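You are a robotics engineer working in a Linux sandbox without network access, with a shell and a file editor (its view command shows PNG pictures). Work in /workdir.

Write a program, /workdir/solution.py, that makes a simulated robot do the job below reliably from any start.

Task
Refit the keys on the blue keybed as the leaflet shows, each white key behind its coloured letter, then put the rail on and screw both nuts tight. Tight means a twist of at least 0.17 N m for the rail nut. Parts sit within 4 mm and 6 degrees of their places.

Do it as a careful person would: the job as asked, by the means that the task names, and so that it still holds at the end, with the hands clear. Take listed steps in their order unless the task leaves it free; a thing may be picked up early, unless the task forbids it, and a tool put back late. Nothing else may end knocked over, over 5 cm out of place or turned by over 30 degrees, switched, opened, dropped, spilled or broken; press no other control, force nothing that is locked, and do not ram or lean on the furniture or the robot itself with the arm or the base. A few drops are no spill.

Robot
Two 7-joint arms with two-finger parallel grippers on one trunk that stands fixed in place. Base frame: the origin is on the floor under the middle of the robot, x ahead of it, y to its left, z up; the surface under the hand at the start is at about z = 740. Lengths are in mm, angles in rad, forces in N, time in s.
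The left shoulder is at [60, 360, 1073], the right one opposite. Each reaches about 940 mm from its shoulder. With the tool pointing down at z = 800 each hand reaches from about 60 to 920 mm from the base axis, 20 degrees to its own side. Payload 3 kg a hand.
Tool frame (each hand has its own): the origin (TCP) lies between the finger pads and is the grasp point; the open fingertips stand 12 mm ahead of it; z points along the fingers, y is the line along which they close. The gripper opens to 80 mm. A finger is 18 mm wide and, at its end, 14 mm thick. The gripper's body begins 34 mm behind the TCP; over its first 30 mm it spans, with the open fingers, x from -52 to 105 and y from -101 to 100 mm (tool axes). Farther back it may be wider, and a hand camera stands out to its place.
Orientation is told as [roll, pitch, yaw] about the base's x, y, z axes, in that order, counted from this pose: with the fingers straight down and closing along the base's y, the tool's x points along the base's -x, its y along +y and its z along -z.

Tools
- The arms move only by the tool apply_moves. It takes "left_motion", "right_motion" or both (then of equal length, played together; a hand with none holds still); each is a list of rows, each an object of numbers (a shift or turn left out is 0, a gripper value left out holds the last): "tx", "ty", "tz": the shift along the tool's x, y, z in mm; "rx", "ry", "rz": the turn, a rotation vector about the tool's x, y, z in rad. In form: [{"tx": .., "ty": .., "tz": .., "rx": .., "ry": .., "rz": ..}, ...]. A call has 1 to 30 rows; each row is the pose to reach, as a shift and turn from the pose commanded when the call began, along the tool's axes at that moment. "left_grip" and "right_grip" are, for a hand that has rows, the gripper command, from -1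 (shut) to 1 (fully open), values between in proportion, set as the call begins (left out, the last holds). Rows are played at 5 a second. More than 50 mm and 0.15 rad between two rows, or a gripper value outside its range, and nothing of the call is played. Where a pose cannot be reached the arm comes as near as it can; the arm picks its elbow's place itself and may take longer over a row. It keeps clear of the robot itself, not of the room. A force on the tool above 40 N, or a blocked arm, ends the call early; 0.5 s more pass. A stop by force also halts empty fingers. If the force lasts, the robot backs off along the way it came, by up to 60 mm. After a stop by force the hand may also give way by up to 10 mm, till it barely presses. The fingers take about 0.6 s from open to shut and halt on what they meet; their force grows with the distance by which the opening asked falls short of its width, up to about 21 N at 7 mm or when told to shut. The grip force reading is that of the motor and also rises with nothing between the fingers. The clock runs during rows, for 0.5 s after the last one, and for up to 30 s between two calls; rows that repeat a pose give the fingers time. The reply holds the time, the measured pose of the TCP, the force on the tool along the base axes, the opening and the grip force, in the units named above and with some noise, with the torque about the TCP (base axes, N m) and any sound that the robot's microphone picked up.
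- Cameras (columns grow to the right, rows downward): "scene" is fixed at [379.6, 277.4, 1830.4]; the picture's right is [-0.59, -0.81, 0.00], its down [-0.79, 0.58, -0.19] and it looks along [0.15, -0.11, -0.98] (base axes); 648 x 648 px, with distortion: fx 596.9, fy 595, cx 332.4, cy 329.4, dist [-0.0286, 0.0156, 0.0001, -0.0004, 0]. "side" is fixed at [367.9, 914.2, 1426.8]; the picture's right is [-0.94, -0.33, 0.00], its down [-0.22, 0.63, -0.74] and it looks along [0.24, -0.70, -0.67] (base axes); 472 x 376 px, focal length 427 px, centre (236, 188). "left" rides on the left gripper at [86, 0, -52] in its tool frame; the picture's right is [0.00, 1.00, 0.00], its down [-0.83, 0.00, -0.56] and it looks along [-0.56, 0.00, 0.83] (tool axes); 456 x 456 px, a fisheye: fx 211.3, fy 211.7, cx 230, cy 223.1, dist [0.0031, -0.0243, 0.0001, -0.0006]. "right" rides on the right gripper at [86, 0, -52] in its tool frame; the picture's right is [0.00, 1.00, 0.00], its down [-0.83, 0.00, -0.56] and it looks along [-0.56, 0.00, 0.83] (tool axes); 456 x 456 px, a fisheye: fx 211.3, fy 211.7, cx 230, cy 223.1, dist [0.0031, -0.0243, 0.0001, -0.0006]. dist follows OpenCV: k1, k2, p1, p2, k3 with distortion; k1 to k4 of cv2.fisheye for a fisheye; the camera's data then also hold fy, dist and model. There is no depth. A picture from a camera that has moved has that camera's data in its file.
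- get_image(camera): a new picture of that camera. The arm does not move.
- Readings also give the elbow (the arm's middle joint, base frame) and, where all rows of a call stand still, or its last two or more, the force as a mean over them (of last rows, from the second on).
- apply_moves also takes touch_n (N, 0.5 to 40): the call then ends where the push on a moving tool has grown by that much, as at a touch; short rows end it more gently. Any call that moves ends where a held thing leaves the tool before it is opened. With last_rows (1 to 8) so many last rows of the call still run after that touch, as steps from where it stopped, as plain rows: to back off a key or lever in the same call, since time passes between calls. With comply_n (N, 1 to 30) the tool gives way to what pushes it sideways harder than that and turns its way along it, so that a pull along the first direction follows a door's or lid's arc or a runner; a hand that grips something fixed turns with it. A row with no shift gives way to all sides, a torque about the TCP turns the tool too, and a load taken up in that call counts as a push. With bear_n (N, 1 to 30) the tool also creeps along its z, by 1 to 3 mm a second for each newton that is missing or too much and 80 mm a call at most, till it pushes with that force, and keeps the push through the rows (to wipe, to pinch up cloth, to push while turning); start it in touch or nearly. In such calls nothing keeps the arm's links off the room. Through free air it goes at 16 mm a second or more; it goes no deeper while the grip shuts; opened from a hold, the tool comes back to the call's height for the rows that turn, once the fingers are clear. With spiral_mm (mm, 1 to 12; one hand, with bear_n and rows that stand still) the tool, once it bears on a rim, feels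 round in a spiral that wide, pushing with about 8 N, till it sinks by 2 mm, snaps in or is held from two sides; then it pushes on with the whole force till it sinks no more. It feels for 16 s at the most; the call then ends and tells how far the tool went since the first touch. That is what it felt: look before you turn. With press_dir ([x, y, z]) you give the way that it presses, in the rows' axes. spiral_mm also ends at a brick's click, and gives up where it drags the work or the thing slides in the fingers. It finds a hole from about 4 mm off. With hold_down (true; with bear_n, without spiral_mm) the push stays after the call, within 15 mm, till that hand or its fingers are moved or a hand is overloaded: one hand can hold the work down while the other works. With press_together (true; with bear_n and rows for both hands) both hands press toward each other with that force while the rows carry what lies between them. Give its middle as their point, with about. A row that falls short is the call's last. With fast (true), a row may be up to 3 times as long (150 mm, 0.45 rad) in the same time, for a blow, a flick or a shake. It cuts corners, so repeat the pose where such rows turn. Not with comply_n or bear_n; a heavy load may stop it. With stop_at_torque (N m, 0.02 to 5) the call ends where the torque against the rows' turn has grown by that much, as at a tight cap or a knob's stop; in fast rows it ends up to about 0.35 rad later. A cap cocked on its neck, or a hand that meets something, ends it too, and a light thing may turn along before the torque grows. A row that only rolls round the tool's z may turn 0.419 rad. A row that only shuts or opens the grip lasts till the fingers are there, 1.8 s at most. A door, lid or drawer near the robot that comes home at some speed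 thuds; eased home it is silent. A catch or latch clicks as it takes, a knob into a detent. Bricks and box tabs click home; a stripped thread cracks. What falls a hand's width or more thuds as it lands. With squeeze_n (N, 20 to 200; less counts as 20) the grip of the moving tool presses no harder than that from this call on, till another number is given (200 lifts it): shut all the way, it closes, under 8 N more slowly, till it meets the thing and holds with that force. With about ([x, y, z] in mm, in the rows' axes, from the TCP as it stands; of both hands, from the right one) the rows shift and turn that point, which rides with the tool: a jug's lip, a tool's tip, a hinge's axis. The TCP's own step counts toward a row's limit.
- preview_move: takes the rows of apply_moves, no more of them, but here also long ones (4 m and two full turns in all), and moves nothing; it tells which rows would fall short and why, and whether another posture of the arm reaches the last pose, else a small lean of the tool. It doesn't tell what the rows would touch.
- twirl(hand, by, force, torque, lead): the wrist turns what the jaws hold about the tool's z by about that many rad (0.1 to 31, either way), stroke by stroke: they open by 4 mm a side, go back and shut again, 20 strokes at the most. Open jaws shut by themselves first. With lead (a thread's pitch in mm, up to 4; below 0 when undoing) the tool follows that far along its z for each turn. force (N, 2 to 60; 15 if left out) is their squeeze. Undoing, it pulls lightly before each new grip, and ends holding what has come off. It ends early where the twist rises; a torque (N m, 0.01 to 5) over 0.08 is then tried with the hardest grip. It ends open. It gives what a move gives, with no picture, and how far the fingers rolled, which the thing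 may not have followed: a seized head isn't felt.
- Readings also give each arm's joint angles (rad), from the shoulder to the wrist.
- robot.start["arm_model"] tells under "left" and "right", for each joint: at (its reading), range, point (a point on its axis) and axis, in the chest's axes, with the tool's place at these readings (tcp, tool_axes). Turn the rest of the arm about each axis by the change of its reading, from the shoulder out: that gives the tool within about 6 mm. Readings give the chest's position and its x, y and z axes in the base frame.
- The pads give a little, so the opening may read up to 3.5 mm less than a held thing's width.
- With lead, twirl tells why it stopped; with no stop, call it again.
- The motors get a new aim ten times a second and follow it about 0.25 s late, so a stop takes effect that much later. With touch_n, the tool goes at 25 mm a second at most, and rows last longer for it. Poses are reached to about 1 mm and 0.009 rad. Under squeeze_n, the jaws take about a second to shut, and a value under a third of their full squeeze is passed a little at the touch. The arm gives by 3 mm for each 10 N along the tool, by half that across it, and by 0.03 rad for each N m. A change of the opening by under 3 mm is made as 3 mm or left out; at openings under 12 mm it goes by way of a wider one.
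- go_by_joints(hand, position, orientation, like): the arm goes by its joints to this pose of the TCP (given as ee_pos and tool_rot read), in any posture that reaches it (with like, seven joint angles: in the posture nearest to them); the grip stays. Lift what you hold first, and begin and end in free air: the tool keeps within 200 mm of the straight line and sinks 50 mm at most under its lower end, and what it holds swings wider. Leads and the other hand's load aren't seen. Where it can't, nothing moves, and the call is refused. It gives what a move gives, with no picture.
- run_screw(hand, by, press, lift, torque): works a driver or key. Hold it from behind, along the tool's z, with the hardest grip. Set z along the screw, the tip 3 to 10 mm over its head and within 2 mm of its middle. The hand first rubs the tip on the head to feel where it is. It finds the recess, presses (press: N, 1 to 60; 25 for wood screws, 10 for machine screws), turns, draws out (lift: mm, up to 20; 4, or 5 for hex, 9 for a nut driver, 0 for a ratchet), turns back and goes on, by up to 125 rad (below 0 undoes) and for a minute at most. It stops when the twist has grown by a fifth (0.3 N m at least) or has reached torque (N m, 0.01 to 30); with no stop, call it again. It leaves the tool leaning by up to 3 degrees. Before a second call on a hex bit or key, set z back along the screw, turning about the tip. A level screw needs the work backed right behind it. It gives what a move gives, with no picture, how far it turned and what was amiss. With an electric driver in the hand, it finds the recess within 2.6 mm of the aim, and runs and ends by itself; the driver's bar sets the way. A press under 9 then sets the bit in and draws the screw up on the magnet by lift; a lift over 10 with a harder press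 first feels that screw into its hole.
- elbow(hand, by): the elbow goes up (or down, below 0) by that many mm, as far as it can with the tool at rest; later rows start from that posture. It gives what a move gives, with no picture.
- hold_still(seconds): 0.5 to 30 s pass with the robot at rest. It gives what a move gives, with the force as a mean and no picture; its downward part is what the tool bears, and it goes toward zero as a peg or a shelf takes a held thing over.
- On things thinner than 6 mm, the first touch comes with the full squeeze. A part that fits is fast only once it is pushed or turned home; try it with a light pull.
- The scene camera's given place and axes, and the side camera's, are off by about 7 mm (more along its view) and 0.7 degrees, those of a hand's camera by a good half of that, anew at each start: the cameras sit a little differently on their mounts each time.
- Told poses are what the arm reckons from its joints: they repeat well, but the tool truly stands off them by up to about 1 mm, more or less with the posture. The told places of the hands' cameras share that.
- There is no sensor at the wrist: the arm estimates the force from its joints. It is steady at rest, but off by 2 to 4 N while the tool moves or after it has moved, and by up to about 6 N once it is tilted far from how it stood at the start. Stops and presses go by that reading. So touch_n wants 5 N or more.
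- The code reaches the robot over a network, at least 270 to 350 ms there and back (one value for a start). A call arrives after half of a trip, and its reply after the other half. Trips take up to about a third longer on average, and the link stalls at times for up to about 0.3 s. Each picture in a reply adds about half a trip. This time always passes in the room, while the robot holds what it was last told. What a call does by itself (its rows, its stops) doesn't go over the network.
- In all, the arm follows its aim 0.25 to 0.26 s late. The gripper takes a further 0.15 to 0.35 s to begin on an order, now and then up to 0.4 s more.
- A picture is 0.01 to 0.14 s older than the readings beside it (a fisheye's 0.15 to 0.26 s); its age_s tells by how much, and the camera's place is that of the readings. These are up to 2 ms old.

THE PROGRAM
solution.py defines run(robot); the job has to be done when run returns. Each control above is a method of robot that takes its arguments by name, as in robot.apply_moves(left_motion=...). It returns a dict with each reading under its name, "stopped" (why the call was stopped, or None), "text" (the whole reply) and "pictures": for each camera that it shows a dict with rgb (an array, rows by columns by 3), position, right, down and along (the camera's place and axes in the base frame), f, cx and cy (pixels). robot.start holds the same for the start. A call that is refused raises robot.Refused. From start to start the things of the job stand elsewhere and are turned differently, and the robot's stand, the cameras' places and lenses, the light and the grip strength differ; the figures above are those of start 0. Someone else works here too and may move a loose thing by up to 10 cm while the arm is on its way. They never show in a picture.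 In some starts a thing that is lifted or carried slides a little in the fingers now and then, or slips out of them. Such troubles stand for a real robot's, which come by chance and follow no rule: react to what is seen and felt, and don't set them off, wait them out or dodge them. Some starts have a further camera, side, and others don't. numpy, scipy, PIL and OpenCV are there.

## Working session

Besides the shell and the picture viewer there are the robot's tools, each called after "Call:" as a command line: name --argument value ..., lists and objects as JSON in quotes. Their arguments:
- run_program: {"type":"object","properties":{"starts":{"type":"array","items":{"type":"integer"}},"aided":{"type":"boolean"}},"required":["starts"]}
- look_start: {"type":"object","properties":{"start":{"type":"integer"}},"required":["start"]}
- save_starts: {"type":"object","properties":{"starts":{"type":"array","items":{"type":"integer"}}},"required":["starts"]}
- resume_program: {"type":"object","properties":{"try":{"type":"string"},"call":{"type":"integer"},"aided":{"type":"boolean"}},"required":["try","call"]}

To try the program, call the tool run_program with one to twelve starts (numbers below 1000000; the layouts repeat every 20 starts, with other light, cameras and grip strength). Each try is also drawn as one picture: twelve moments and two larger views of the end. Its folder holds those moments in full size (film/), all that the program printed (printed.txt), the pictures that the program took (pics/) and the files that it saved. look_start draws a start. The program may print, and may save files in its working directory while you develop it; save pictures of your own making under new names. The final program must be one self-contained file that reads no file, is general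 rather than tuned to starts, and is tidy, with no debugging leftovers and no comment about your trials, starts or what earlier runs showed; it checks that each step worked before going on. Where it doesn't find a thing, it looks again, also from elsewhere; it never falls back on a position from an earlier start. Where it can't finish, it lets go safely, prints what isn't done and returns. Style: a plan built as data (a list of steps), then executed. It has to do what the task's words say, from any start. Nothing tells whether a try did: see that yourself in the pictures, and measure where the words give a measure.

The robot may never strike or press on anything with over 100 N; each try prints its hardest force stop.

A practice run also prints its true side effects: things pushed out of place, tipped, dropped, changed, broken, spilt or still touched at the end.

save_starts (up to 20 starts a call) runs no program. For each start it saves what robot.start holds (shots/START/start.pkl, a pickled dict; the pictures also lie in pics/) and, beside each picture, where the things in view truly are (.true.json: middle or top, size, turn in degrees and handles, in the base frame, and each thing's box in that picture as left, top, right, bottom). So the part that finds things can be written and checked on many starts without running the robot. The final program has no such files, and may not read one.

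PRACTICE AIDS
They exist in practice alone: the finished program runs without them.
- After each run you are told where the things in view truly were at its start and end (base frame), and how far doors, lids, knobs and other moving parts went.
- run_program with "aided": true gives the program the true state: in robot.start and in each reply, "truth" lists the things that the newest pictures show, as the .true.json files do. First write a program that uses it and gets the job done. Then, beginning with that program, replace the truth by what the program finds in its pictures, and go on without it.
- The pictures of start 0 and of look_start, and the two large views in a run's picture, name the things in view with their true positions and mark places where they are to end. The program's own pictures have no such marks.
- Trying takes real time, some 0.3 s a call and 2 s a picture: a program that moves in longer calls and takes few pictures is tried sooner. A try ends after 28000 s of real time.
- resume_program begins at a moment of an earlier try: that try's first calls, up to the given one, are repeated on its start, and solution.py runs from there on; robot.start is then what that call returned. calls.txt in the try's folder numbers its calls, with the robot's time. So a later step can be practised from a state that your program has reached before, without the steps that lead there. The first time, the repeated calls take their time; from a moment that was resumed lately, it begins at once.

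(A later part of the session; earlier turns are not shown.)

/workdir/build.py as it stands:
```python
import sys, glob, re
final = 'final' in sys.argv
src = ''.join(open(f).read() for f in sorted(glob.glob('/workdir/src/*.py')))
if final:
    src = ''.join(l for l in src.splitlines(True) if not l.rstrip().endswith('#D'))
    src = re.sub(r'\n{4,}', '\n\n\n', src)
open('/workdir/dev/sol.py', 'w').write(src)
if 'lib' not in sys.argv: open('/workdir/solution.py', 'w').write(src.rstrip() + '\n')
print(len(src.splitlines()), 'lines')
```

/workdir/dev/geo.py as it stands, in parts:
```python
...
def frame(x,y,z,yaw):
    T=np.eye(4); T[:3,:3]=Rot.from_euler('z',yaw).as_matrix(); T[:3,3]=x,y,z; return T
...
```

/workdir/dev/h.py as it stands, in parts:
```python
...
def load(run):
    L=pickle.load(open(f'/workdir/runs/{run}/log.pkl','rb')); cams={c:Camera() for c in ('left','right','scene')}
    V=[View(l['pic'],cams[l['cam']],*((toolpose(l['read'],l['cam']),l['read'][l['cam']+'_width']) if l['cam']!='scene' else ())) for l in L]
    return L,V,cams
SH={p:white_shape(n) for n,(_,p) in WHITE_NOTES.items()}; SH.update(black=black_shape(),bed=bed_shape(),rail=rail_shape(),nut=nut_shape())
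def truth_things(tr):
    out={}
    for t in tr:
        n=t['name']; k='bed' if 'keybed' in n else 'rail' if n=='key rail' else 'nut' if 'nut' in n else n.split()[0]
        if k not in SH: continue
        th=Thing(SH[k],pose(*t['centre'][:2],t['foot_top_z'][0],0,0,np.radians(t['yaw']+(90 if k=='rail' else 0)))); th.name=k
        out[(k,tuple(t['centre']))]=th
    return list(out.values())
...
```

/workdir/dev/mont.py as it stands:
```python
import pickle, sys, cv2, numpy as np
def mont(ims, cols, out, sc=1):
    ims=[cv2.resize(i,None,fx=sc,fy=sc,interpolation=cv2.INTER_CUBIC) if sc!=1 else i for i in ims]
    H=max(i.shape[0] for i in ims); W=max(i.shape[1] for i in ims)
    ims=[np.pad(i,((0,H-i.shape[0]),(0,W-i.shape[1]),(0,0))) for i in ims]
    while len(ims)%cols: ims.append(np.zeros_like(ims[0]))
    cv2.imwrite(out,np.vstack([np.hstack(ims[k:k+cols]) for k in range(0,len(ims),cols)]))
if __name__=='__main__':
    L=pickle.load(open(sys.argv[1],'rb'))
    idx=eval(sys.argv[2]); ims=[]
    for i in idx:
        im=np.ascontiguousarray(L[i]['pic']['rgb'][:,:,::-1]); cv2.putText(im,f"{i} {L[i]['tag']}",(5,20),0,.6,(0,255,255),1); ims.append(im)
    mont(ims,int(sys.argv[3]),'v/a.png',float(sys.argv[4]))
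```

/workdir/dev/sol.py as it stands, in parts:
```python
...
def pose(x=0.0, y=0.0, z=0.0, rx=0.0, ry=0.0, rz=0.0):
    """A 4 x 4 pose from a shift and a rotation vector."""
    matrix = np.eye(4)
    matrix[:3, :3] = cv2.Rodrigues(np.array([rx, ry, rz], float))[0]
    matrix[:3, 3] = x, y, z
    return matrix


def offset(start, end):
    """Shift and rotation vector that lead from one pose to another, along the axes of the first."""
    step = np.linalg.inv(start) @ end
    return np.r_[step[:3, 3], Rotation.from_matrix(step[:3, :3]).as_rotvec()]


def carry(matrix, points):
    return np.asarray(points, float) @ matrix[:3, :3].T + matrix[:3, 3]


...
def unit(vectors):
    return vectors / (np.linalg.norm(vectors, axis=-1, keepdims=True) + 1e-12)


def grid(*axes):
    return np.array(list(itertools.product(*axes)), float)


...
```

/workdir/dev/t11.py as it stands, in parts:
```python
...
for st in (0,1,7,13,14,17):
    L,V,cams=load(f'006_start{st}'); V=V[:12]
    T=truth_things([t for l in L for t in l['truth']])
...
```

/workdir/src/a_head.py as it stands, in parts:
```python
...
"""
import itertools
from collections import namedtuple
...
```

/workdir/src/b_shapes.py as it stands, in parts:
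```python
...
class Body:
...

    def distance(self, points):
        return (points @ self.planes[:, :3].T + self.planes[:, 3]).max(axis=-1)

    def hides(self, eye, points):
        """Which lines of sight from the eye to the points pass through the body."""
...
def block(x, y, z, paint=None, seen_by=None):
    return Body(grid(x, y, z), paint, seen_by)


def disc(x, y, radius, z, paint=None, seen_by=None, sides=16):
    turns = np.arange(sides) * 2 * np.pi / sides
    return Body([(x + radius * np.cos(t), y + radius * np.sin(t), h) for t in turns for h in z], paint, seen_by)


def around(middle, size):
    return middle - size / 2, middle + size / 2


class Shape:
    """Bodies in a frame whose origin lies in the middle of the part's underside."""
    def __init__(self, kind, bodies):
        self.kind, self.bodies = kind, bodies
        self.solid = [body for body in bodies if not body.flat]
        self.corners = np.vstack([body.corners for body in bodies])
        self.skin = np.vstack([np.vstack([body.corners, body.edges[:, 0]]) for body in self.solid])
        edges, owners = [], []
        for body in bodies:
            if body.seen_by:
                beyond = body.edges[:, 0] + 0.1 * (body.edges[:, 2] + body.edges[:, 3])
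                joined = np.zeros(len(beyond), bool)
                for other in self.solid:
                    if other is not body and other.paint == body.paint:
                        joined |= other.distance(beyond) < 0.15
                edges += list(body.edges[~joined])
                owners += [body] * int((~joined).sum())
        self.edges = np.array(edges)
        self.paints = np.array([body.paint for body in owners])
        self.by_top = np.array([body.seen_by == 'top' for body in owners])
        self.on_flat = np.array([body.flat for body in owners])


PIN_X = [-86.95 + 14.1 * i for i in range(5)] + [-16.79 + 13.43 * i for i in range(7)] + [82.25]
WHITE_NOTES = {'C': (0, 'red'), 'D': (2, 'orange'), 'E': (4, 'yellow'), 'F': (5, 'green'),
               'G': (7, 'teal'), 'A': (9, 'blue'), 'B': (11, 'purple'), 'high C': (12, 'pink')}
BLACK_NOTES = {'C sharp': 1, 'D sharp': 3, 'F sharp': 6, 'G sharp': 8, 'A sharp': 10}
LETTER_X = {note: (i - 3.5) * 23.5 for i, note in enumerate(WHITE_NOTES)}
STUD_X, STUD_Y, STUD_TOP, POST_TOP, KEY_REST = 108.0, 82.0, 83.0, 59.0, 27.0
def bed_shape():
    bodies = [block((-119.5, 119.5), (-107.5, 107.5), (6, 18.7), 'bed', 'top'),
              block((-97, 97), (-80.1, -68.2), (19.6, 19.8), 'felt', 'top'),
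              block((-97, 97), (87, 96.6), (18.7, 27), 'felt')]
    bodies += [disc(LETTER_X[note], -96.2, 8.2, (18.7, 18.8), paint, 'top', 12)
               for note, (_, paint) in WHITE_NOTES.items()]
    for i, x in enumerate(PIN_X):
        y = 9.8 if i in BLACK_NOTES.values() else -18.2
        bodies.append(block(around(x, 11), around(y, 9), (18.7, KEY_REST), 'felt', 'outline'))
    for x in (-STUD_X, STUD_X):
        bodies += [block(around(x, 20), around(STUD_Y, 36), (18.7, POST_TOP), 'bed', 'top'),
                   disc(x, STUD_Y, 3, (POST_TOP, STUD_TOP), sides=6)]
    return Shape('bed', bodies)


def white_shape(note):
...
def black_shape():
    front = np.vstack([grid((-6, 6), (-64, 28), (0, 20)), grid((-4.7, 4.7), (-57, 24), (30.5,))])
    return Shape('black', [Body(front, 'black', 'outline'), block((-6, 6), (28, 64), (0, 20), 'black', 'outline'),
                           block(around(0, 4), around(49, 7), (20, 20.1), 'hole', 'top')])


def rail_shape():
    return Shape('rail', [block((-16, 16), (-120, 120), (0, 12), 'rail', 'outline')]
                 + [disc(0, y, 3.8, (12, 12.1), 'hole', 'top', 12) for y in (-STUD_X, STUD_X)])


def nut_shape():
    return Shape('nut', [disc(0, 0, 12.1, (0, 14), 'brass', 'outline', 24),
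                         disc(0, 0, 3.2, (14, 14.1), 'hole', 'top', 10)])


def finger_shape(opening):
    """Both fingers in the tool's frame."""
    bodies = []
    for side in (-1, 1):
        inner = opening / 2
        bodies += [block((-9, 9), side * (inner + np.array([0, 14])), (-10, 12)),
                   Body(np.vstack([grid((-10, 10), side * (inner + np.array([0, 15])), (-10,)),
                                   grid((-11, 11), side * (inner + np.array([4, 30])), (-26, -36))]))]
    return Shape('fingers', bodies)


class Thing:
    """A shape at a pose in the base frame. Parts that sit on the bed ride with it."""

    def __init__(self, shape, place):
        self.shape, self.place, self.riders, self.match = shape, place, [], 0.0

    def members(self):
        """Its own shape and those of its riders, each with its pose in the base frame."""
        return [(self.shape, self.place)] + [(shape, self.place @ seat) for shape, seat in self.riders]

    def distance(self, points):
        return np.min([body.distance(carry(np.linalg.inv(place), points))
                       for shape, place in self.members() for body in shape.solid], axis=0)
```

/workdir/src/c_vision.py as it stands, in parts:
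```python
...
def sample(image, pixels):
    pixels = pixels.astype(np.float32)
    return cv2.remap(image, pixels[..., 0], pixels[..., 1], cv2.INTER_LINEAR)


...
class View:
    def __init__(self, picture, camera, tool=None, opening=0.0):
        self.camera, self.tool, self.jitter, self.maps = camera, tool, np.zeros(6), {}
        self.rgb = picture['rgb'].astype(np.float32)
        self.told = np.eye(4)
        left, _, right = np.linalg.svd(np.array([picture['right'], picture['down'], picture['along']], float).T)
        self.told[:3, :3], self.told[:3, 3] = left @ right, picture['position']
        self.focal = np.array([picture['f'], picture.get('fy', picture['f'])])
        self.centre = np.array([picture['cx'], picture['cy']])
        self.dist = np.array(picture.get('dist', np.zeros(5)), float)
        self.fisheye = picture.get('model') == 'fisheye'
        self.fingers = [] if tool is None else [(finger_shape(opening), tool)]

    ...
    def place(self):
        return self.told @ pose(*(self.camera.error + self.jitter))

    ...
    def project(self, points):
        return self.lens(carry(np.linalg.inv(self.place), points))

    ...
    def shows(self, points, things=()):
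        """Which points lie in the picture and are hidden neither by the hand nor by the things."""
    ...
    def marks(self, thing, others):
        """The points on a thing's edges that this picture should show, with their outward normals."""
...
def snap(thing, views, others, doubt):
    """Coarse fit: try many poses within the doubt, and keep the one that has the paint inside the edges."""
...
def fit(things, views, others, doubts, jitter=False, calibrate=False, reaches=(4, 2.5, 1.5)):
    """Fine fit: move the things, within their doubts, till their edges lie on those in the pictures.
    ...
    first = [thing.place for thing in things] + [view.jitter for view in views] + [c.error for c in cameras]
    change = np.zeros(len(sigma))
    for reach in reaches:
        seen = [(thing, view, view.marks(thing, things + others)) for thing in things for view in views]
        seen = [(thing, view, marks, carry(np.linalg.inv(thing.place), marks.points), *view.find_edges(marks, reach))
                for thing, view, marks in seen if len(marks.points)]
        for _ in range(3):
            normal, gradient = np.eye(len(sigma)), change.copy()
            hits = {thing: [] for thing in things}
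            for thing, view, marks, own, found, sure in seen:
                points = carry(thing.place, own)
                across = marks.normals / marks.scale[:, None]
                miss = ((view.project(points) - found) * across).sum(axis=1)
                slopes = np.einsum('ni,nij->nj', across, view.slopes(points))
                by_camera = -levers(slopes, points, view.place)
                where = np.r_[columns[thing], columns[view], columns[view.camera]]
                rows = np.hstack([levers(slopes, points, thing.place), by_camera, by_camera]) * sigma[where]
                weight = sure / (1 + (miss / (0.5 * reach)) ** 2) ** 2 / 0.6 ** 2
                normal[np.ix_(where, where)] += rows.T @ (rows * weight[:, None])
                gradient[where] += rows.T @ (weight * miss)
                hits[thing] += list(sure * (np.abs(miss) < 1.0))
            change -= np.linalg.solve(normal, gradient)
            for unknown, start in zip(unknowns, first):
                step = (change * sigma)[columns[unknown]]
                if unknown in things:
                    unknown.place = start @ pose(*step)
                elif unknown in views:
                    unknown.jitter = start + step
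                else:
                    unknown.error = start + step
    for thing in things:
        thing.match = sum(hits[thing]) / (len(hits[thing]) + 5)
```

View /workdir/v/a.png

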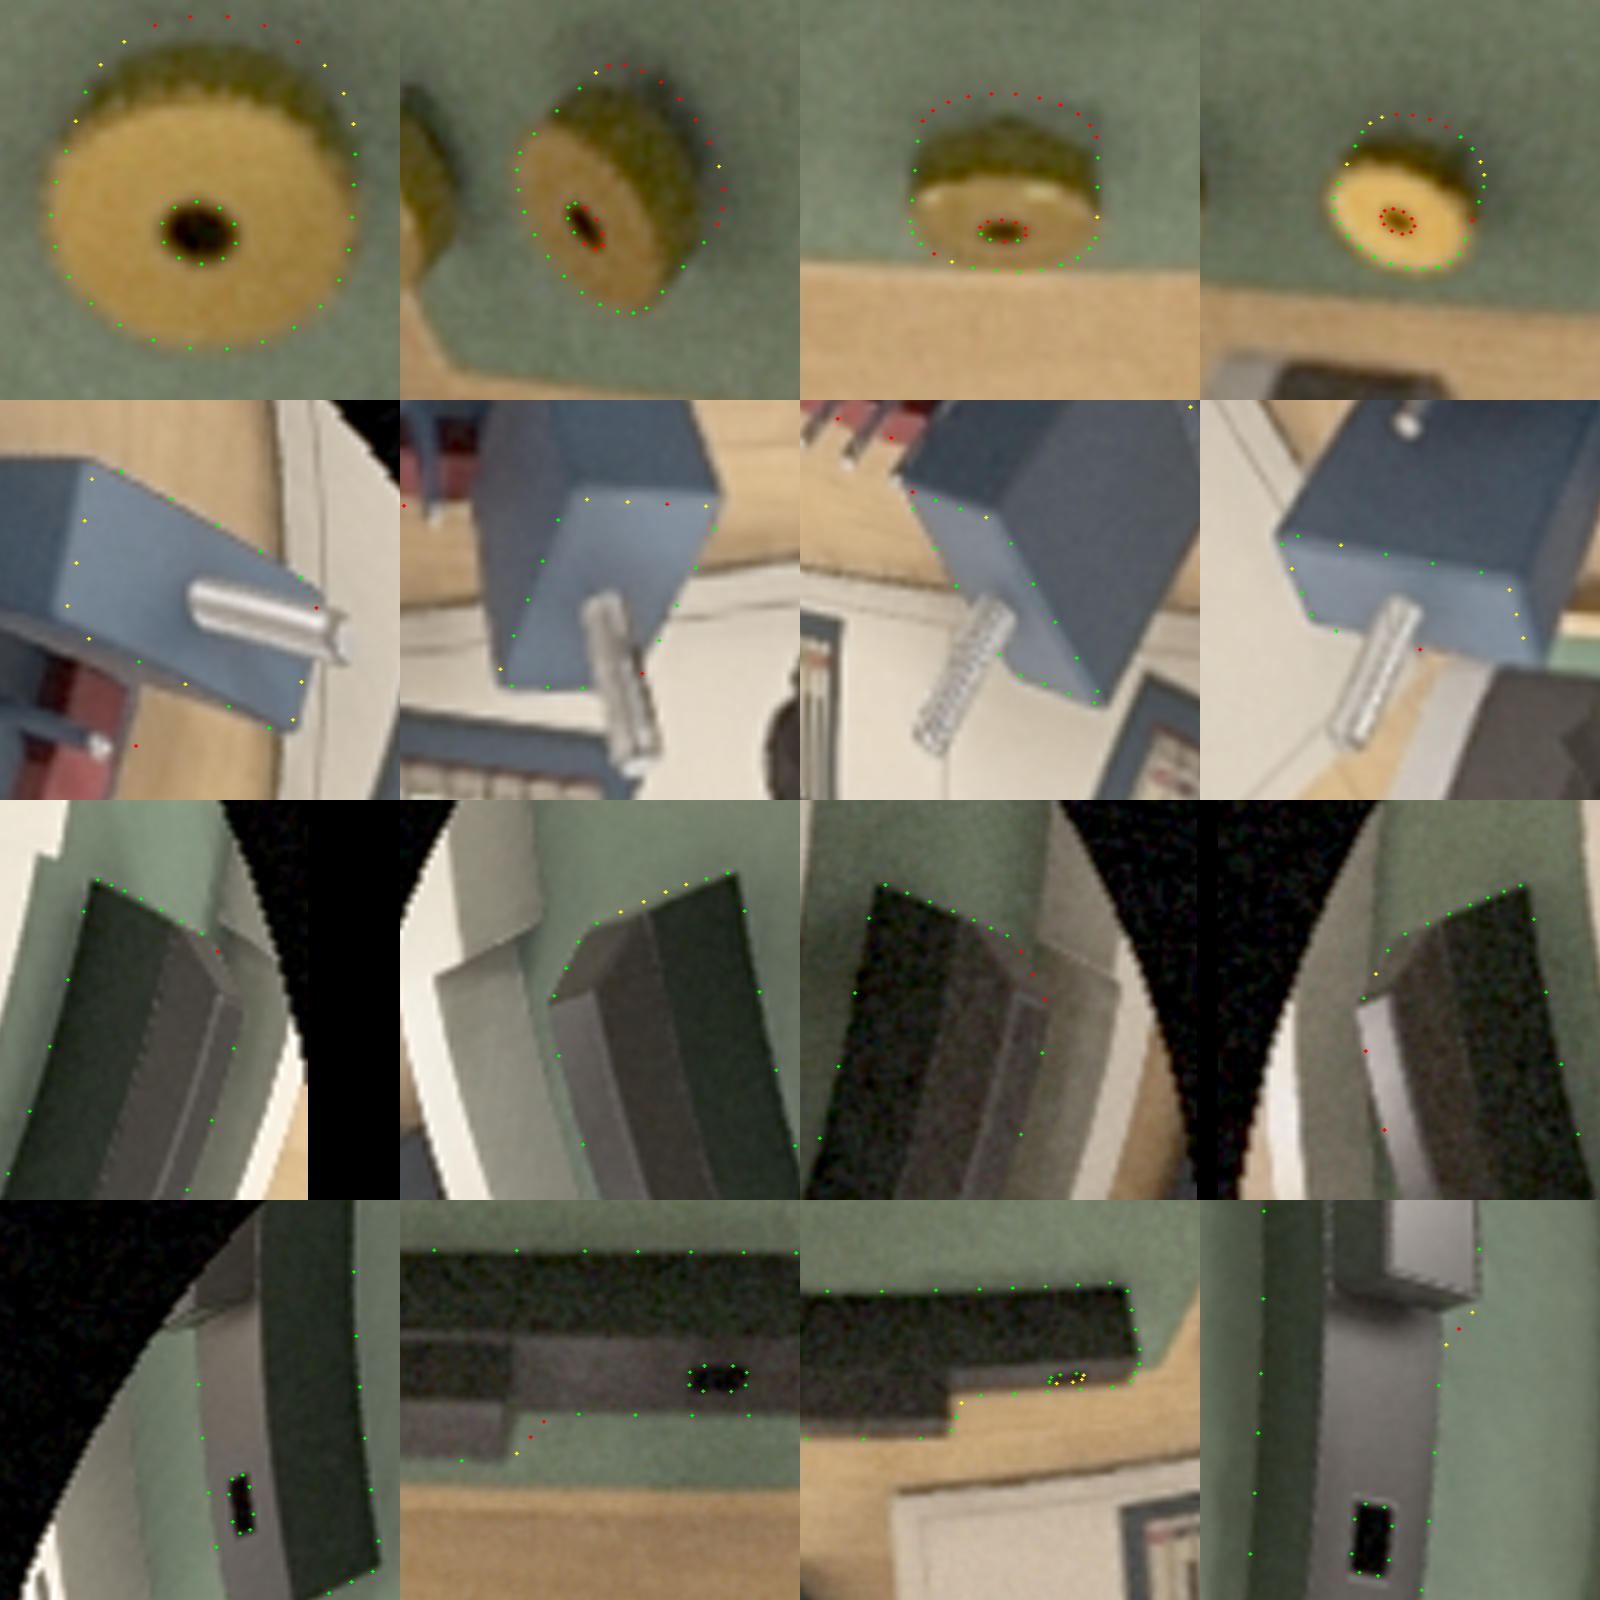

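```bash
cd /workdir; python3 - <<'E'
s=open('/workdir/src/b_shapes.py').read()
s=s.replace("around(STUD_Y, 36)","around(STUD_Y, 40)")
s=s.replace("grid((-6, 6), (-64, 28), (0, 20)), grid((-4.7, 4.7), (-57, 24), (30.5,))","grid((-6, 6), (-64, 23), (0, 20)), grid((-4.7, 4.7), (-57, 22.9), (30.6,))").replace("(28, 64)","(23, 64)")
s=s.replace("""disc(0, 0, 12.1, (0, 14), 'brass', 'outline', 24),
                         disc(0, 0, 3.2, (14, 14.1), 'hole', 'top', 10)""","""disc(0, 0, 12.3, (5.5, 14), 'brass', 'outline', 24), disc(0, 0, 7, (0, 5.5), sides=12),
                         disc(0, 0, 3.0, (14, 14.1), 'hole', 'top', 10)""")
s=s.replace("""        self.kind, self.bodies = kind, bodies
""","""        self.kind, self.bodies = kind, bodies
        self.sweep = {'nut': 0.01, 'rail': np.pi}.get(kind, 2 * np.pi)  # a further turn shows nothing new
""")
open('/workdir/src/b_shapes.py','w').write(s)
E
cat >> src/c_vision.py <<'E'
class TopView:
    """The pictures laid onto level planes, to look for the parts by their paints."""
    CELL = 2.5

    def __init__(self, views, low, high):
        self.views, self.looks, self.maps = views, {}, {}
        self.xs, self.ys = (np.arange(a, b, self.CELL) for a, b in zip(low, high))

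    def paint_map(self, paint, height):
        height = 5 * round(height / 5)
        if height not in self.looks:
            points = np.stack(np.meshgrid(self.xs, self.ys, [height]), axis=-1)[:, :, 0]
            self.looks[height] = []
            for view in self.views:
                rays = view.place[:3, 3] - points
                weight = unit(rays)[..., 2] ** 6 / np.abs(rays[..., 2]) ** 2
                shown = unit(rays)[..., 2] > 0.45
                shown[shown] = view.shows(points[shown])
                self.looks[height].append((view, view.project(points), weight * shown))
        if (paint, height) not in self.maps:
            looks = self.looks[height]
            total = sum(weight * sample(view.paint_map(paint), pixels) for view, pixels, weight in looks)
            self.maps[paint, height] = np.float32(total / (sum(look[2] for look in looks) + 1e-12))
        return self.maps[paint, height]

    def stencils(self, members, turn):
        """For each paint that shows from above: its height and a filter that answers to it."""
        tops = [(body, carry(pose(rz=turn) @ place, body.corners)) for shape, place in members for body in shape.bodies
                if body.paint not in (None, 'hole') and (not body.flat or place[2, 2] > 0.7)]
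        tops.sort(key=lambda top: top[1][:, 2].max())
        half = int(max(np.abs(corners[:, :2]).max() for _, corners in tops) / self.CELL) + 6
        canvas = np.zeros((2 * (2 * half + 1),) * 2, np.uint8)
        heights = {}
        for body, corners in tops:
            heights.setdefault(body.paint, corners[:, 2].max())
            outline = cv2.convexHull(np.int32((corners[:, :2] * 2 / self.CELL + 2 * half + 0.5) * 16))
            cv2.fillConvexPoly(canvas, outline, list(heights).index(body.paint) + 1, shift=4)
        for number, (paint, height) in enumerate(heights.items(), 1):
            inside = cv2.resize(np.float32(canvas == number), None, fx=0.5, fy=0.5, interpolation=cv2.INTER_AREA)
            ring = cv2.dilate(inside, np.ones((11, 11))) - cv2.dilate(inside, np.ones((3, 3)))
            if inside.any():
                yield paint, height, inside / inside.sum() - ring / ring.sum()

    def search(self, thing, count):
        """The likeliest poses of a thing that is slid and turned on the level at which it lies."""
        rest = pose(*-thing.place[:2, 3]) @ thing.place
        members = [(shape, pose(*-thing.place[:2, 3]) @ place) for shape, place in thing.members()]
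        turns = np.arange(0, thing.shape.sweep, np.pi / 40)
        scores = np.array([np.mean([cv2.filter2D(self.paint_map(paint, height), -1, stencil, borderType=cv2.BORDER_CONSTANT)
                                    for paint, height, stencil in self.stencils(members, turn)], axis=0)
                           for turn in turns])
        best = scores.max(axis=0)
        peaks = np.argwhere((best == ndimage.maximum_filter(best, 13)) & (best > 0.1))
        peaks = sorted(map(tuple, peaks), key=lambda peak: -best[peak])[:count]
        self.last = [best[p] for p in peaks]  #D
        return [pose(self.xs[column], self.ys[row], rz=turns[scores[:, row, column].argmax()]) @ rest
                for row, column in peaks]


E
python3 build.py lib; cd dev; cat > t14.py <<'E'
from h import *
for st in eval(sys.argv[1]):
    L,V,cams=load(f'006_start{st}')
    T=truth_things([t for l in L for t in l['truth']])
    def err(k,p):
        o=min((offset(t.place,p) for t in T if t.name==k),key=lambda o:np.hypot(o[0],o[1])); return f'({o[0]:.0f},{o[1]:.0f},{np.degrees(o[5]):.0f})'
    t0=time.time()
    tv=TopView(V[12:],(350,-500),(1000,600)); c=tv.search(Thing(SH['bed'],pose(z=740)),2)
    print(st,'scene bed',[err('bed',p) for p in c],np.round(tv.last,2),round(time.time()-t0,1))
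    b=c[0][:2,3]; tv=TopView(V[:12],b-(300,620),b+(270,620))
    for k in SH:
        t0=time.time(); c=tv.search(Thing(SH[k],pose(z=740 if k=='bed' else 752 if k=='rail' else 746)),{'black':7,'nut':4}.get(k,2))
        print('  ',k,' '.join(err(k,p)+f'{s:.2f}' for p,s in zip(c,tv.last)),'|',round(time.time()-t0,1))
ims=[cv2.cvtColor((tv.maps[k]*255).astype(np.uint8).T[::-1,::-1].copy(),cv2.COLOR_GRAY2BGR) for k in tv.maps if k[1]>762 or k[0] in('bed','brass')]
for im,k in zip(ims,[k for k in tv.maps if k[1]>762 or k[0] in('bed','brass')]): cv2.putText(im,str(k),(5,15),0,.5,(0,255,255))
mont(ims,4,'/workdir/v/a.png')
E
python3 t14.py "[0,7,13,14]"
```

```text
474 lines
0 scene bed ['(7,-11,-1)', '(79,32,67)'] [0.72 0.2 ] 4.5
   red (-2,-2,-0)0.62 (140,-2,-0)0.40 | 2.0
   orange (-3,1,1)0.49 (-116,71,-179)0.43 | 1.2
   yellow (-1,2,1)0.50 (219,-4,-94)0.39 | 1.2
   green (-0,-2,-0)0.65 (-236,-10,-5)0.48 | 1.1
   teal (-2,5,-0)0.75 (-4,-142,180)0.45 | 1.1
   blue (-1,-2,0)0.57 (615,37,-175)0.48 | 1.2
   purple (-2,-1,2)0.53 (595,25,-178)0.50 | 1.2
   pink (-5,2,1)0.57 (588,17,177)0.39 | 1.2
   black (1,4,-179)0.63 (-3,3,-179)0.59 (-10,-1,0)0.56 (-4,-1,180)0.44 (0,2,180)0.42 (143,281,-121)0.40 (110,300,60)0.40 | 0.7
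   bed (1,4,-1)0.66 (-103,-16,63)0.14 | 5.5
   rail (4,1,1)0.63 (-303,-550,6)0.44 | 0.5
   nut (0,0,90)0.88 (55,0,90)0.87 | 0.2
7 scene bed ['(8,16,1)', '(218,-67,-125)'] [0.72 0.15] 4.4
   red (2,5,-0)0.59 (-688,-5,-0)0.42 | 1.8
   orange (4,2,-0)0.57 (736,-16,-0)0.42 | 1.1
   yellow (5,1,-0)0.60 (-235,-24,5)0.35 | 1.1
   green (1,6,-0)0.67 (-594,24,176)0.44 | 1.1
   teal (2,2,-0)0.75 (-30,-6,27)0.42 | 1.0
   blue (-2,5,-0)0.50 (-116,260,9)0.42 | 1.1
   purple (0,5,-0)0.63 (-500,-5,-0)0.41 | 1.1
   pink (2,2,-0)0.68 (-64,-43,67)0.36 | 1.1
   black (3,4,180)0.66 (-0,2,180)0.54 (0,4,180)0.49 (185,-84,0)0.48 (-16,115,90)0.47 (7,4,180)0.46 (-63,115,90)0.44 | 0.6
   bed (0,-1,1)0.58 (-186,470,60)0.15 | 5.0
   rail (2,-6,0)0.74 (-128,-888,90)0.70 | 0.5
   nut (0,0,90)0.80 (56,0,90)0.79 | 0.2
13 scene bed ['(11,0,-2)', '(287,-51,-65)'] [0.64 0.19] 4.1
   red (1,-4,2)0.57 (-598,-25,2)0.40 | 1.7
   orange (0,-2,-0)0.68 (0,-32,-0)0.45 | 1.0
   yellow (-0,0,-0)0.73 (-73,-68,85)0.39 | 1.0
   green (5,-6,2)0.66 (-847,-21,2)0.46 | 1.0
   teal (-1,-1,2)0.74 (36,-11,-30)0.44 | 1.1
   blue (3,-4,2)0.61 (-618,4,7)0.43 | 1.0
   purple (4,-5,-3)0.63 (-508,-20,2)0.44 | 1.0
   pink (-2,-2,-0)0.80 (68,-52,-72)0.41 | 1.0
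   black (0,-4,180)0.62 (-1,-1,180)0.61 (1,-3,178)0.58 (35,304,90)0.57 (4,-1,178)0.57 (-11,-4,178)0.48 (-28,106,90)0.47 | 0.6
   bed (4,-0,-2)0.57 (-103,-21,62)0.14 | 5.2
   rail (-8,-2,0)0.74 (-28,-902,90)0.60 | 0.4
   nut (5,-4,92)0.86 (60,-4,92)0.86 | 0.2
14 scene bed ['(12,14,-0)', '(258,-102,-72)'] [0.74 0.19] 4.3
   red (0,-3,-0)0.68 (-690,24,-0)0.40 | 1.8
   orange (-4,8,2)0.58 (500,-81,-3)0.43 | 1.1
   yellow (0,6,-3)0.49 (567,29,-160)0.39 | 1.1
   green (-1,-6,-2)0.73 (-11,25,179)0.46 | 1.0
   teal (-5,9,2)0.73 (-27,5,20)0.44 | 1.1
   blue (2,-6,-0)0.76 (-601,20,5)0.49 | 1.0
   purple (0,-4,-0)0.74 (-604,31,5)0.45 | 1.0
   pink (-6,5,2)0.62 (542,-56,2)0.38 | 1.0
   black (0,7,-179)0.65 (2,5,-1)0.59 (-0,-2,180)0.59 (-3,3,-179)0.58 (-2,-2,180)0.57 (104,-195,33)0.43 (239,-27,-91)0.39 | 0.6
   bed (8,4,-5)0.50 (248,-124,-72)0.14 | 5.1
   rail (4,-2,1)0.68 (-348,-550,1)0.58 | 0.4
   nut (54,-2,90)0.83 (-0,-2,90)0.81 (-530,-199,90)0.12 | 0.2
```

View /workdir/v/a.png

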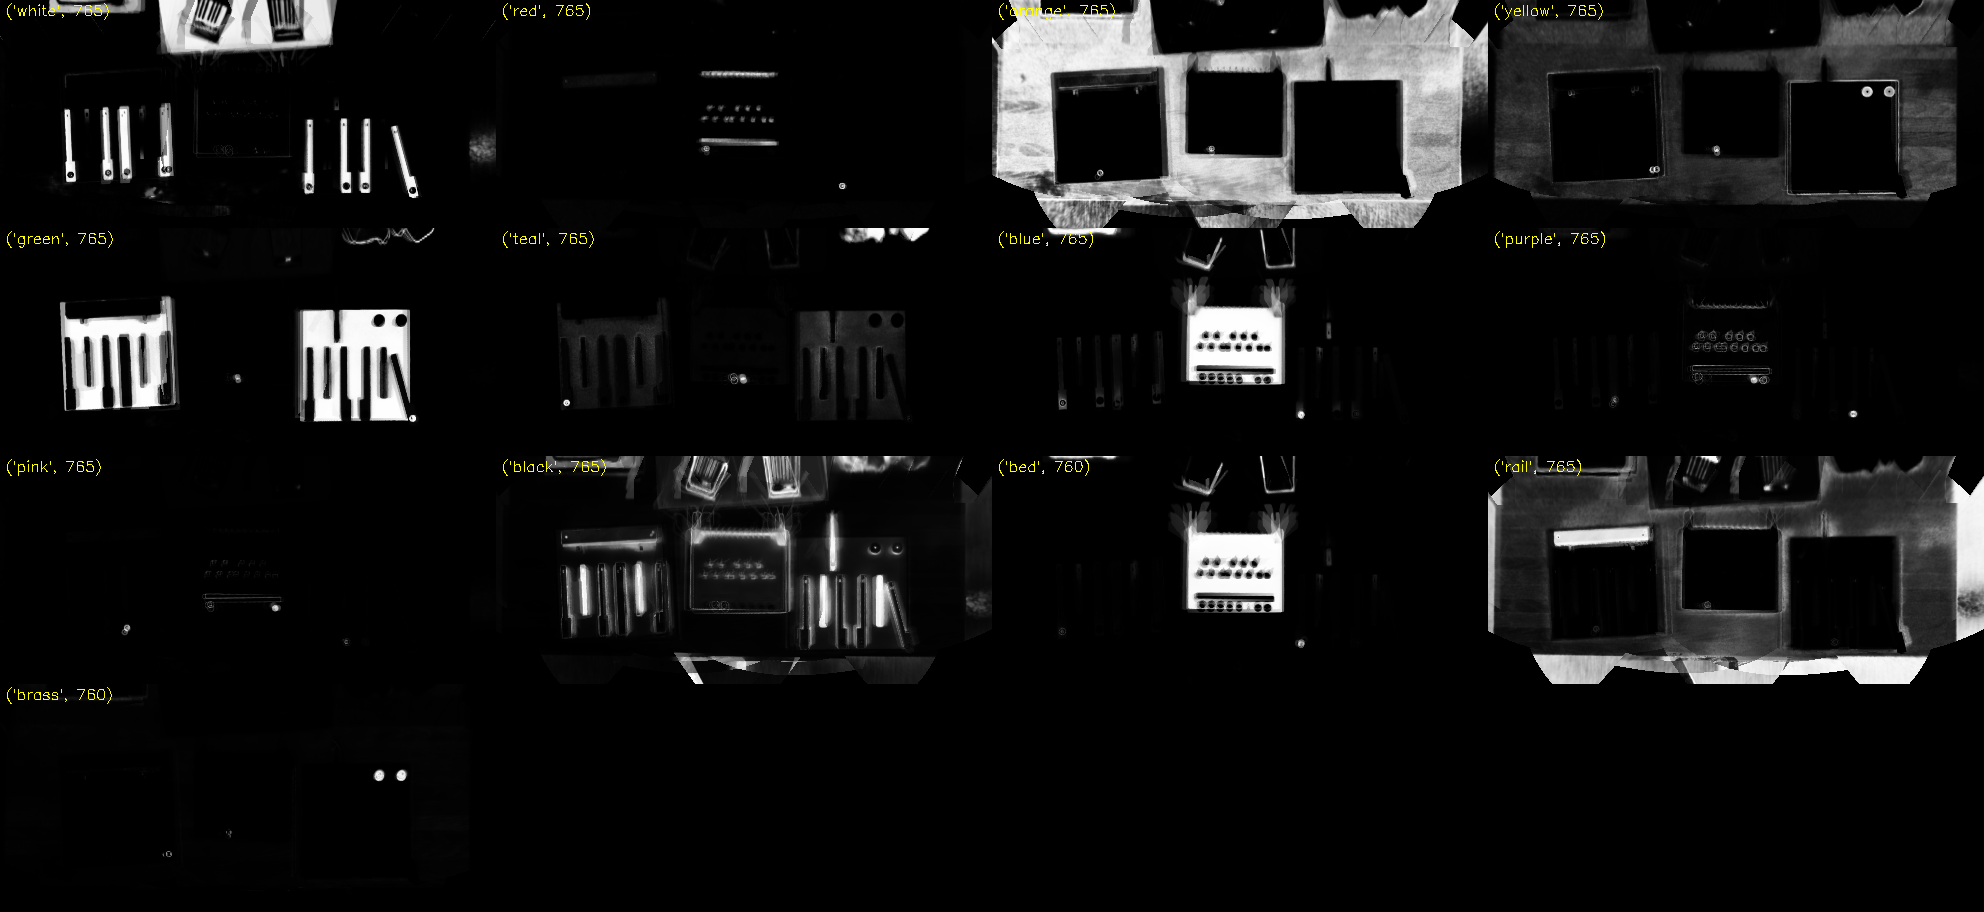

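```bash
cd /workdir; python3 - <<'E'
s=open('/workdir/src/c_vision.py').read()
a=s.index("        scores = np.array([np.mean("); b=s.index("        best = scores.max")
s=s[:a]+"""        scores = np.array([np.mean([np.sqrt(np.maximum(cv2.filter2D(self.paint_map(paint, height), -1, stencil), 0))
                                    for paint, height, stencil in self.stencils(members, turn)], axis=0) ** 2
                           for turn in turns])
"""+s[b:]
s=s.replace("turns = np.arange(0, thing.shape.sweep, np.pi / 40)","turns = np.arange(0, thing.shape.sweep, np.pi / 36)")
s=s.replace("""                hits[thing] += list(sure * (np.abs(miss) < 1.0))
""","""                for paint, hit in zip(marks.paints, sure * (np.abs(miss) < 1.0)):
                    hits[thing].setdefault(paint if paint in DOTS else 'body', []).append(hit)
""").replace("hits = {thing: [] for thing in things}","hits = {thing: {} for thing in things}")
s=s.replace("""    for thing in things:
        thing.match = sum(hits[thing]) / (len(hits[thing]) + 5)
""","""    for thing in things:
        body = hits[thing].pop('body', [])
        dots = sum(hits[thing].values(), [])
        thing.match = sum(body) / (len(body) + 3)
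        if len(dots) > 5:
            thing.match = (thing.match + np.mean(dots)) / 2
""")
open('/workdir/src/c_vision.py','w').write(s)
s=open('/workdir/src/b_shapes.py').read()
s=s.replace("""BLACK_NOTES =""","""DOTS = [paint for _, paint in WHITE_NOTES.values()]
BLACK_NOTES =""")
s=s.replace("""class Thing:""",'''def hand_shape(opening):
    """Fingers, gripper body and camera in the tool's frame."""
    return Shape('hand', finger_shape(opening).bodies + [block((-52, 52), (-101, 101), (-90, -34)),
                                                         block((52, 105), (-35, 35), (-90, -34))])


class Thing:''')
s=s.replace("def finger_shape","@functools.lru_cache\ndef finger_shape").replace("def hand_shape","@functools.lru_cache\ndef hand_shape")
s=s.replace("""    def distance(self, points):
        return np.min([body.distance(carry(np.linalg.inv(place), points))
                       for shape, place in self.members() for body in shape.solid], axis=0)
""",'''    def skin(self):
        return np.vstack([carry(place, shape.skin) for shape, place in self.members()])

    def distance(self, points):
        return np.min([body.distance(carry(np.linalg.inv(place), points))
                       for shape, place in self.members() for body in shape.solid], axis=0)

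    def gap(self, others):
        """The least room between this thing and the others, below zero where they overlap."""
        own, room = self.skin(), 30.0
        for other in others:
            skin = other.skin()
            if (skin.min(axis=0) - own.max(axis=0)).max() < room > (own.min(axis=0) - skin.max(axis=0)).max():
                room = min(room, other.distance(own).min(), self.distance(skin).min())
        return room
''')
s+='''BED, BLACK, RAIL, NUT = bed_shape(), black_shape(), rail_shape(), nut_shape()

# Each part's shape and its seat in the bed's frame: x runs up the scale, y to the back.
Part = namedtuple('Part', 'shape seat')
PARTS = {
    **{note: Part(white_shape(note), pose(LETTER_X[note], 6.8, KEY_REST)) for note in WHITE_NOTES},
    **{note: Part(BLACK, pose(PIN_X[pin], 32.8, KEY_REST)) for note, pin in BLACK_NOTES.items()},
    'rail': Part(RAIL, pose(0, STUD_Y, POST_TOP, rz=np.pi / 2)),
    'left nut': Part(NUT, pose(-STUD_X, STUD_Y, POST_TOP + 12)),
    'right nut': Part(NUT, pose(STUD_X, STUD_Y, POST_TOP + 12)),
}


'''
open('/workdir/src/b_shapes.py','w').write(s)
s=open('/workdir/src/a_head.py').read()
s=s.replace("import itertools","import functools\nimport itertools")
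open('/workdir/src/a_head.py','w').write(s)
s=open('/workdir/src/c_vision.py').read()
s=s.replace("finger_shape(opening), tool","finger_shape(round(opening)), tool")
open('/workdir/src/c_vision.py','w').write(s)
E
cat > src/d_bench.py <<'E'
# ---------------------------------------------------------------- what lies where

TABLE = 740.0
GOOD_MATCH = {'bed': 0.5, 'white': 0.62, 'black': 0.55, 'rail': 0.6, 'nut': 0.5}
# Doubts: how far a thing may be off along and about its own axes.
UNSURE = np.array([5, 5, 4, 0.04, 0.06, 0.05])
NUDGED = np.array([2, 2, 0.7, 0.004, 0.01, 0.015])
BED_UNSURE = np.array([6, 6, 3, 0.002, 0.002, 0.04])
BED_NUDGED = np.array([1.5, 1.5, 0.5, 0.001, 0.001, 0.01])


def well_seen(thing):
    return thing.match > GOOD_MATCH[thing.shape.kind]


def lying(shape, level, roll=0.0):
    """A thing that lies on a level, rolled about its long axis."""
    lowest = carry(pose(ry=roll), shape.corners)[:, 2].min()
    return Thing(shape, pose(z=level - lowest, ry=roll))


class Bench:
    """The bed with the parts that are fitted, and the loose parts whose places are known."""

    def __init__(self):
        self.bed = Thing(BED, pose(z=TABLE))
        self.fitted = {}
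        self.loose = []

    @property
    def things(self):
        return [self.bed] + self.loose

    @property
    def level(self):
        return self.bed.place[2, 3]

    def set_fitted(self, name, seat):
        """Note where on the bed a part sits; None takes it off."""
        self.fitted.pop(name, None)
        if seat is not None:
            self.fitted[name] = seat
        self.bed.riders = [(PARTS[name].shape, seat) for name, seat in self.fitted.items()]

    def missing(self):
        """The shapes of the parts that are neither fitted nor found."""
        shapes = [part.shape for name, part in PARTS.items() if name not in self.fitted]
        for thing in self.loose:
            shapes.remove(thing.shape)
        return shapes

    def track(self, thing, views, doubt):
        """Fit a thing near its known pose. The pose changes only if the pictures show it there."""
        before = thing.place
        for coarse in (False, True):
            if coarse:
                snap(thing, views, self.things, doubt * 2)
            fit([thing], views, self.things, [doubt], jitter=len(views) > 1)
            if well_seen(thing):
                return True
            thing.place = before
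        return False

    def find_bed(self, views, middle, radius, calibrate=False):
        top, before = TopView(views, middle - radius, middle + radius), self.bed.place
        self.bed.place = pose(z=self.level)
        for place in top.search(self.bed, 2):
            self.bed.place = place
            snap(self.bed, views, [], BED_UNSURE)
            fit([self.bed], views, [], [BED_UNSURE], True, calibrate, reaches=(8, 6, 4, 2.5, 1.5))
            print('bed', self.bed.place[:3, 3].round(1), round(self.bed.match, 2))  #D
            if well_seen(self.bed):
                return True
        self.bed.place = before
        return False

    def find_loose(self, views, low, high, lies=((6, 0.0),)):
        """Search the pictures for the missing parts, lying at these heights over the table and rolls."""
        top = TopView(views, low, high)
        for height, roll in lies:
            missing = self.missing()
            for shape in dict.fromkeys(missing):
                found = []
                known = [thing for thing in self.loose if thing.shape is shape]
                for place in top.search(lying(shape, self.level + height, roll), missing.count(shape) + len(known) + 3):
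                    for turn in (0, np.pi) if shape is BLACK else (0,):
                        thing = Thing(shape, pose(*place[:3, 3], rz=turn) @ pose(*-place[:3, 3]) @ place)
                        if self.buried(thing, 0.4):
                            continue
                        snap(thing, views, self.things, UNSURE)
                        fit([thing], views, self.things, [UNSURE], reaches=(5, 4, 2.5, 1.5))
                        found.append(thing)
                print('found', shape.kind, [(*t.place[:3, 3].round().astype(int).tolist(), round(float(t.match), 2)) for t in found])  #D
                for thing in sorted(found, key=lambda thing: -thing.match):
                    if well_seen(thing) and shape in self.missing() and not self.buried(thing, 0.1):
                        self.loose.append(thing)

    def buried(self, thing, share):
        """Whether more than a share of a thing lies within known things or under the table's top."""
        skin = thing.skin()
        core = (skin + np.median(skin, axis=0) * [0, 0, 1]) / [1, 1, 2]
        inside = np.min([other.distance(core) for other in self.things], axis=0) < 0.5
        return np.mean(inside | (core[:, 2] < self.level)) > share

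    def calibrate(self, views):
        """Fit all things and the cameras' mounts together."""
        doubts = [BED_UNSURE] + [UNSURE] * len(self.loose)
        fit(self.things, views, [], doubts, jitter=True, calibrate=True)


E
python3 build.py lib; cd dev; python3 - <<'E'
s=open('h.py').read()
s=s.replace("SH={p:white_shape(n) for n,(_,p) in WHITE_NOTES.items()}; SH.update(black=black_shape(),bed=bed_shape(),rail=rail_shape(),nut=nut_shape())","SH={p:PARTS[n].shape for n,(_,p) in WHITE_NOTES.items()}; SH.update(black=BLACK,bed=BED,rail=RAIL,nut=NUT); NAME={v:k for k,v in SH.items()}")
open('h.py','w').write(s)
E
cat > t15.py <<'E'
from h import *
for st in eval(sys.argv[1]):
    L,V,cams=load(f'006_start{st}'); V=V[:12]
    T=truth_things([t for l in L for t in l['truth']]); t0=time.time()
    B=Bench(); b=T[0].place[:2,3]+(10,-15)
    B.find_bed(V,b,200,True); print(time.time()-t0,[cams[c].error for c in ('left','right')])
    B.find_loose(V,b-(300,620),b+(270,620)); print(time.time()-t0)
    B.calibrate(V); print(time.time()-t0,[cams[c].error for c in ('left','right')],[NAME[s] for s in B.missing()])
    for t in B.things:
        o=min((offset(u.place,t.place) for u in T if u.shape is t.shape),key=lambda o:np.hypot(o[0],o[1])); print('  ',NAME[t.shape],o,round(t.match,2))
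E
python3 t15.py "[14]"
```

```text
624 lines
bed [705.2  33.6 740.7] 0.85
5.643672943115234 [array([-5.723, -2.709, -6.179,  0.002,  0.013, -0.008]), array([-2.683,  1.294,  2.181,  0.001,  0.   ,  0.004])]
found white [(598, -226, 750, 0.96), (590, -258, 750, 0.57), (585, -185, 750, 0.55), (452, -227, 750, 0.71)]
found white [(621, 370, 750, 0.92), (594, 369, 749, 0.29), (571, -133, 750, 0.34)]
found white [(630, 229, 750, 0.95), (682, -290, 746, 0.25), (692, -337, 747, 0.24), (539, 294, 745, 0.56)]
found white [(585, -373, 750, 0.93), (606, -357, 750, 0.31), (598, -284, 751, 0.34), (639, 473, 750, 0.25)]
found white [(615, 464, 749, 0.96), (600, 500, 743, 0.54), (470, 457, 747, 0.67), (600, 416, 747, 0.56)]
found white [(597, -132, 750, 0.96), (516, -203, 744, 0.52), (585, -172, 751, 0.53)]
found white [(598, -273, 750, 0.97), (624, 323, 750, 0.38), (594, -251, 750, 0.54), (590, -307, 751, 0.53)]
found white [(624, 323, 749, 0.91), (619, 340, 745, 0.5), (556, 390, 745, 0.47), (544, 389, 744, 0.49)]
found black [(644, 418, 749, 0.69), (644, 418, 749, 0.92), (652, 277, 750, 0.61), (653, 277, 750, 0.86), (770, -204, 751, 0.89), (771, -204, 751, 0.6), (624, -179, 750, 0.61), (624, -179, 750, 0.8), (624, -320, 750, 0.61), (624, -320, 750, 0.91), (776, 298, 742, 0.39), (778, 298, 739, 0.39), (448, 152, 752, 0.15), (451, 155, 749, 0.15)]
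found rail [(781, 355, 757, 0.88), (452, -203, 746, 0.2), (458, -245, 758, 0.22), (457, -343, 751, 0.48)]
found nut [(758, -365, 750, 0.75), (759, -310, 749, 0.75)]
26.630011558532715
28.687495708465576 [array([-5.75 , -3.678, -5.479,  0.002,  0.013, -0.009]), array([-2.526,  0.334,  3.179,  0.001,  0.   ,  0.002])] []
   bed [ 1.388  0.861 -0.624  0.    -0.001  0.001] 0.85
   red [ 1.268 -0.368 -0.113  0.001  0.003  0.002] 0.98
   orange [ 1.35   0.405 -0.364  0.001 -0.003  0.006] 0.93
   yellow [ 0.945 -0.018 -0.346  0.    -0.001  0.007] 0.96
   green [ 0.713 -1.857  0.13  -0.001 -0.001 -0.001] 0.99
   teal [ 1.057  0.68  -0.639  0.     0.009  0.006] 0.97
   blue [ 1.381 -0.858 -0.138  0.    -0.013  0.002] 0.96
   purple [ 1.408 -1.299 -0.016 -0.001 -0.003  0.001] 0.99
   pink [ 1.348  0.192 -0.321  0.    -0.007  0.006] 0.98
   black [ 1.727  0.459 -0.374 -0.011  0.001  0.012] 0.92
   black [ 1.655 -1.056 -0.048 -0.004 -0.008  0.   ] 0.93
   black [-1.806  0.146  0.155 -0.007  0.006 -0.006] 0.92
   black [ 1.658  0.082 -0.088 -0.003 -0.007  0.007] 0.91
   black [ 1.37  -0.428 -0.109 -0.003 -0.012  0.003] 0.86
   rail [ 0.356 -1.2   -0.778 -0.003  0.062  0.004] 0.87
   nut [57.273 -1.03  -0.588 -0.028 -0.024  1.5  ] 0.74
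   nut [ 1.842 -0.674 -0.785  0.015 -0.028  1.569] 0.76
```

```bash
cd /workdir
grep -i -m3 "twirl\|rolled" runs/005_start19/printed.txt | cut -c1-900; cd dev; python3 - <<'E'
from h import *
L,V,cams=load('004_start19')
o=np.array([offset(v.tool,v.told) for v in V]); print(o.mean(0),o.std(0),np.abs(o-o.mean(0)).max(0))
s=pickle.load(open('../shots/0/start.pkl','rb')); print(s['arm_model']['right']['range'][6],s['arm_model']['right']['axis'][6],s['arm_model']['right']['point'][1])
E
```

```text
['clock: 172.7', 'right_ee_pos: [668.9, 31.0, 830.9]', 'right_tool_rot: [0.007, -0.004, -0.892]', 'right_force: [0.0, 0.3, 1.6]', 'right_mean force: [-0.15, 0.55, 1.71]', 'right_torque: [0.13, -0.09, 0.03]', 'right_width: 34.6', 'right_finger_force: 0.0', 'right_joint angles: [0.658, 0.834, -0.108, 1.449, 0.103, 0.857, 1.408]', 'fingers rolled: 3.002', 'strokes: 3']
['clock: 201.0', 'right_ee_pos: [668.8, 31.2, 830.4]', 'right_tool_rot: [0.01, 0.0, -0.916]', 'right_force: [0.7, -0.1, 1.5]', 'right_mean force: [0.68, -0.25, 1.46]', 'right_torque: [0.13, 0.02, 0.05]', 'right_width: 37.5', 'right_finger_force: 0.1', 'right_joint angles: [0.663, 0.834, -0.117, 1.454, 0.115, 0.85, 1.424]', 'fingers rolled: 6.301', 'strokes: 3']
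['clock: 251.3', 'right_ee_pos: [668.9, 30.7, 829.7]', 'right_tool_rot: [0.014, 0.002, -0.953]', 'right_force: [-1.7, 0.9, 0.5]', 'right_mean force: [-2.03, 0.98, 0.29]', 'right_torque: [-0.06, -0.09, 0.04]', 'right_width: 37.3', 'right_finger_force: 0.0', 'right_joint angles: [0.67, 0.834, -0.127, 1.456, 0.129, 0.846, 1.454]', 'fingers rolled: 12.601', 'strokes: 5']
[ 86.911   0.064 -51.823  -0.468  -0.468   1.519] [0.348 0.422 0.357 0.001 0.001 0.001] [1.008 1.162 0.95  0.003 0.003 0.001]
[-3.64774, 2.07694] [0.0003, 0.0001, -1.0] [60.0, -360.0, 0.0]
```

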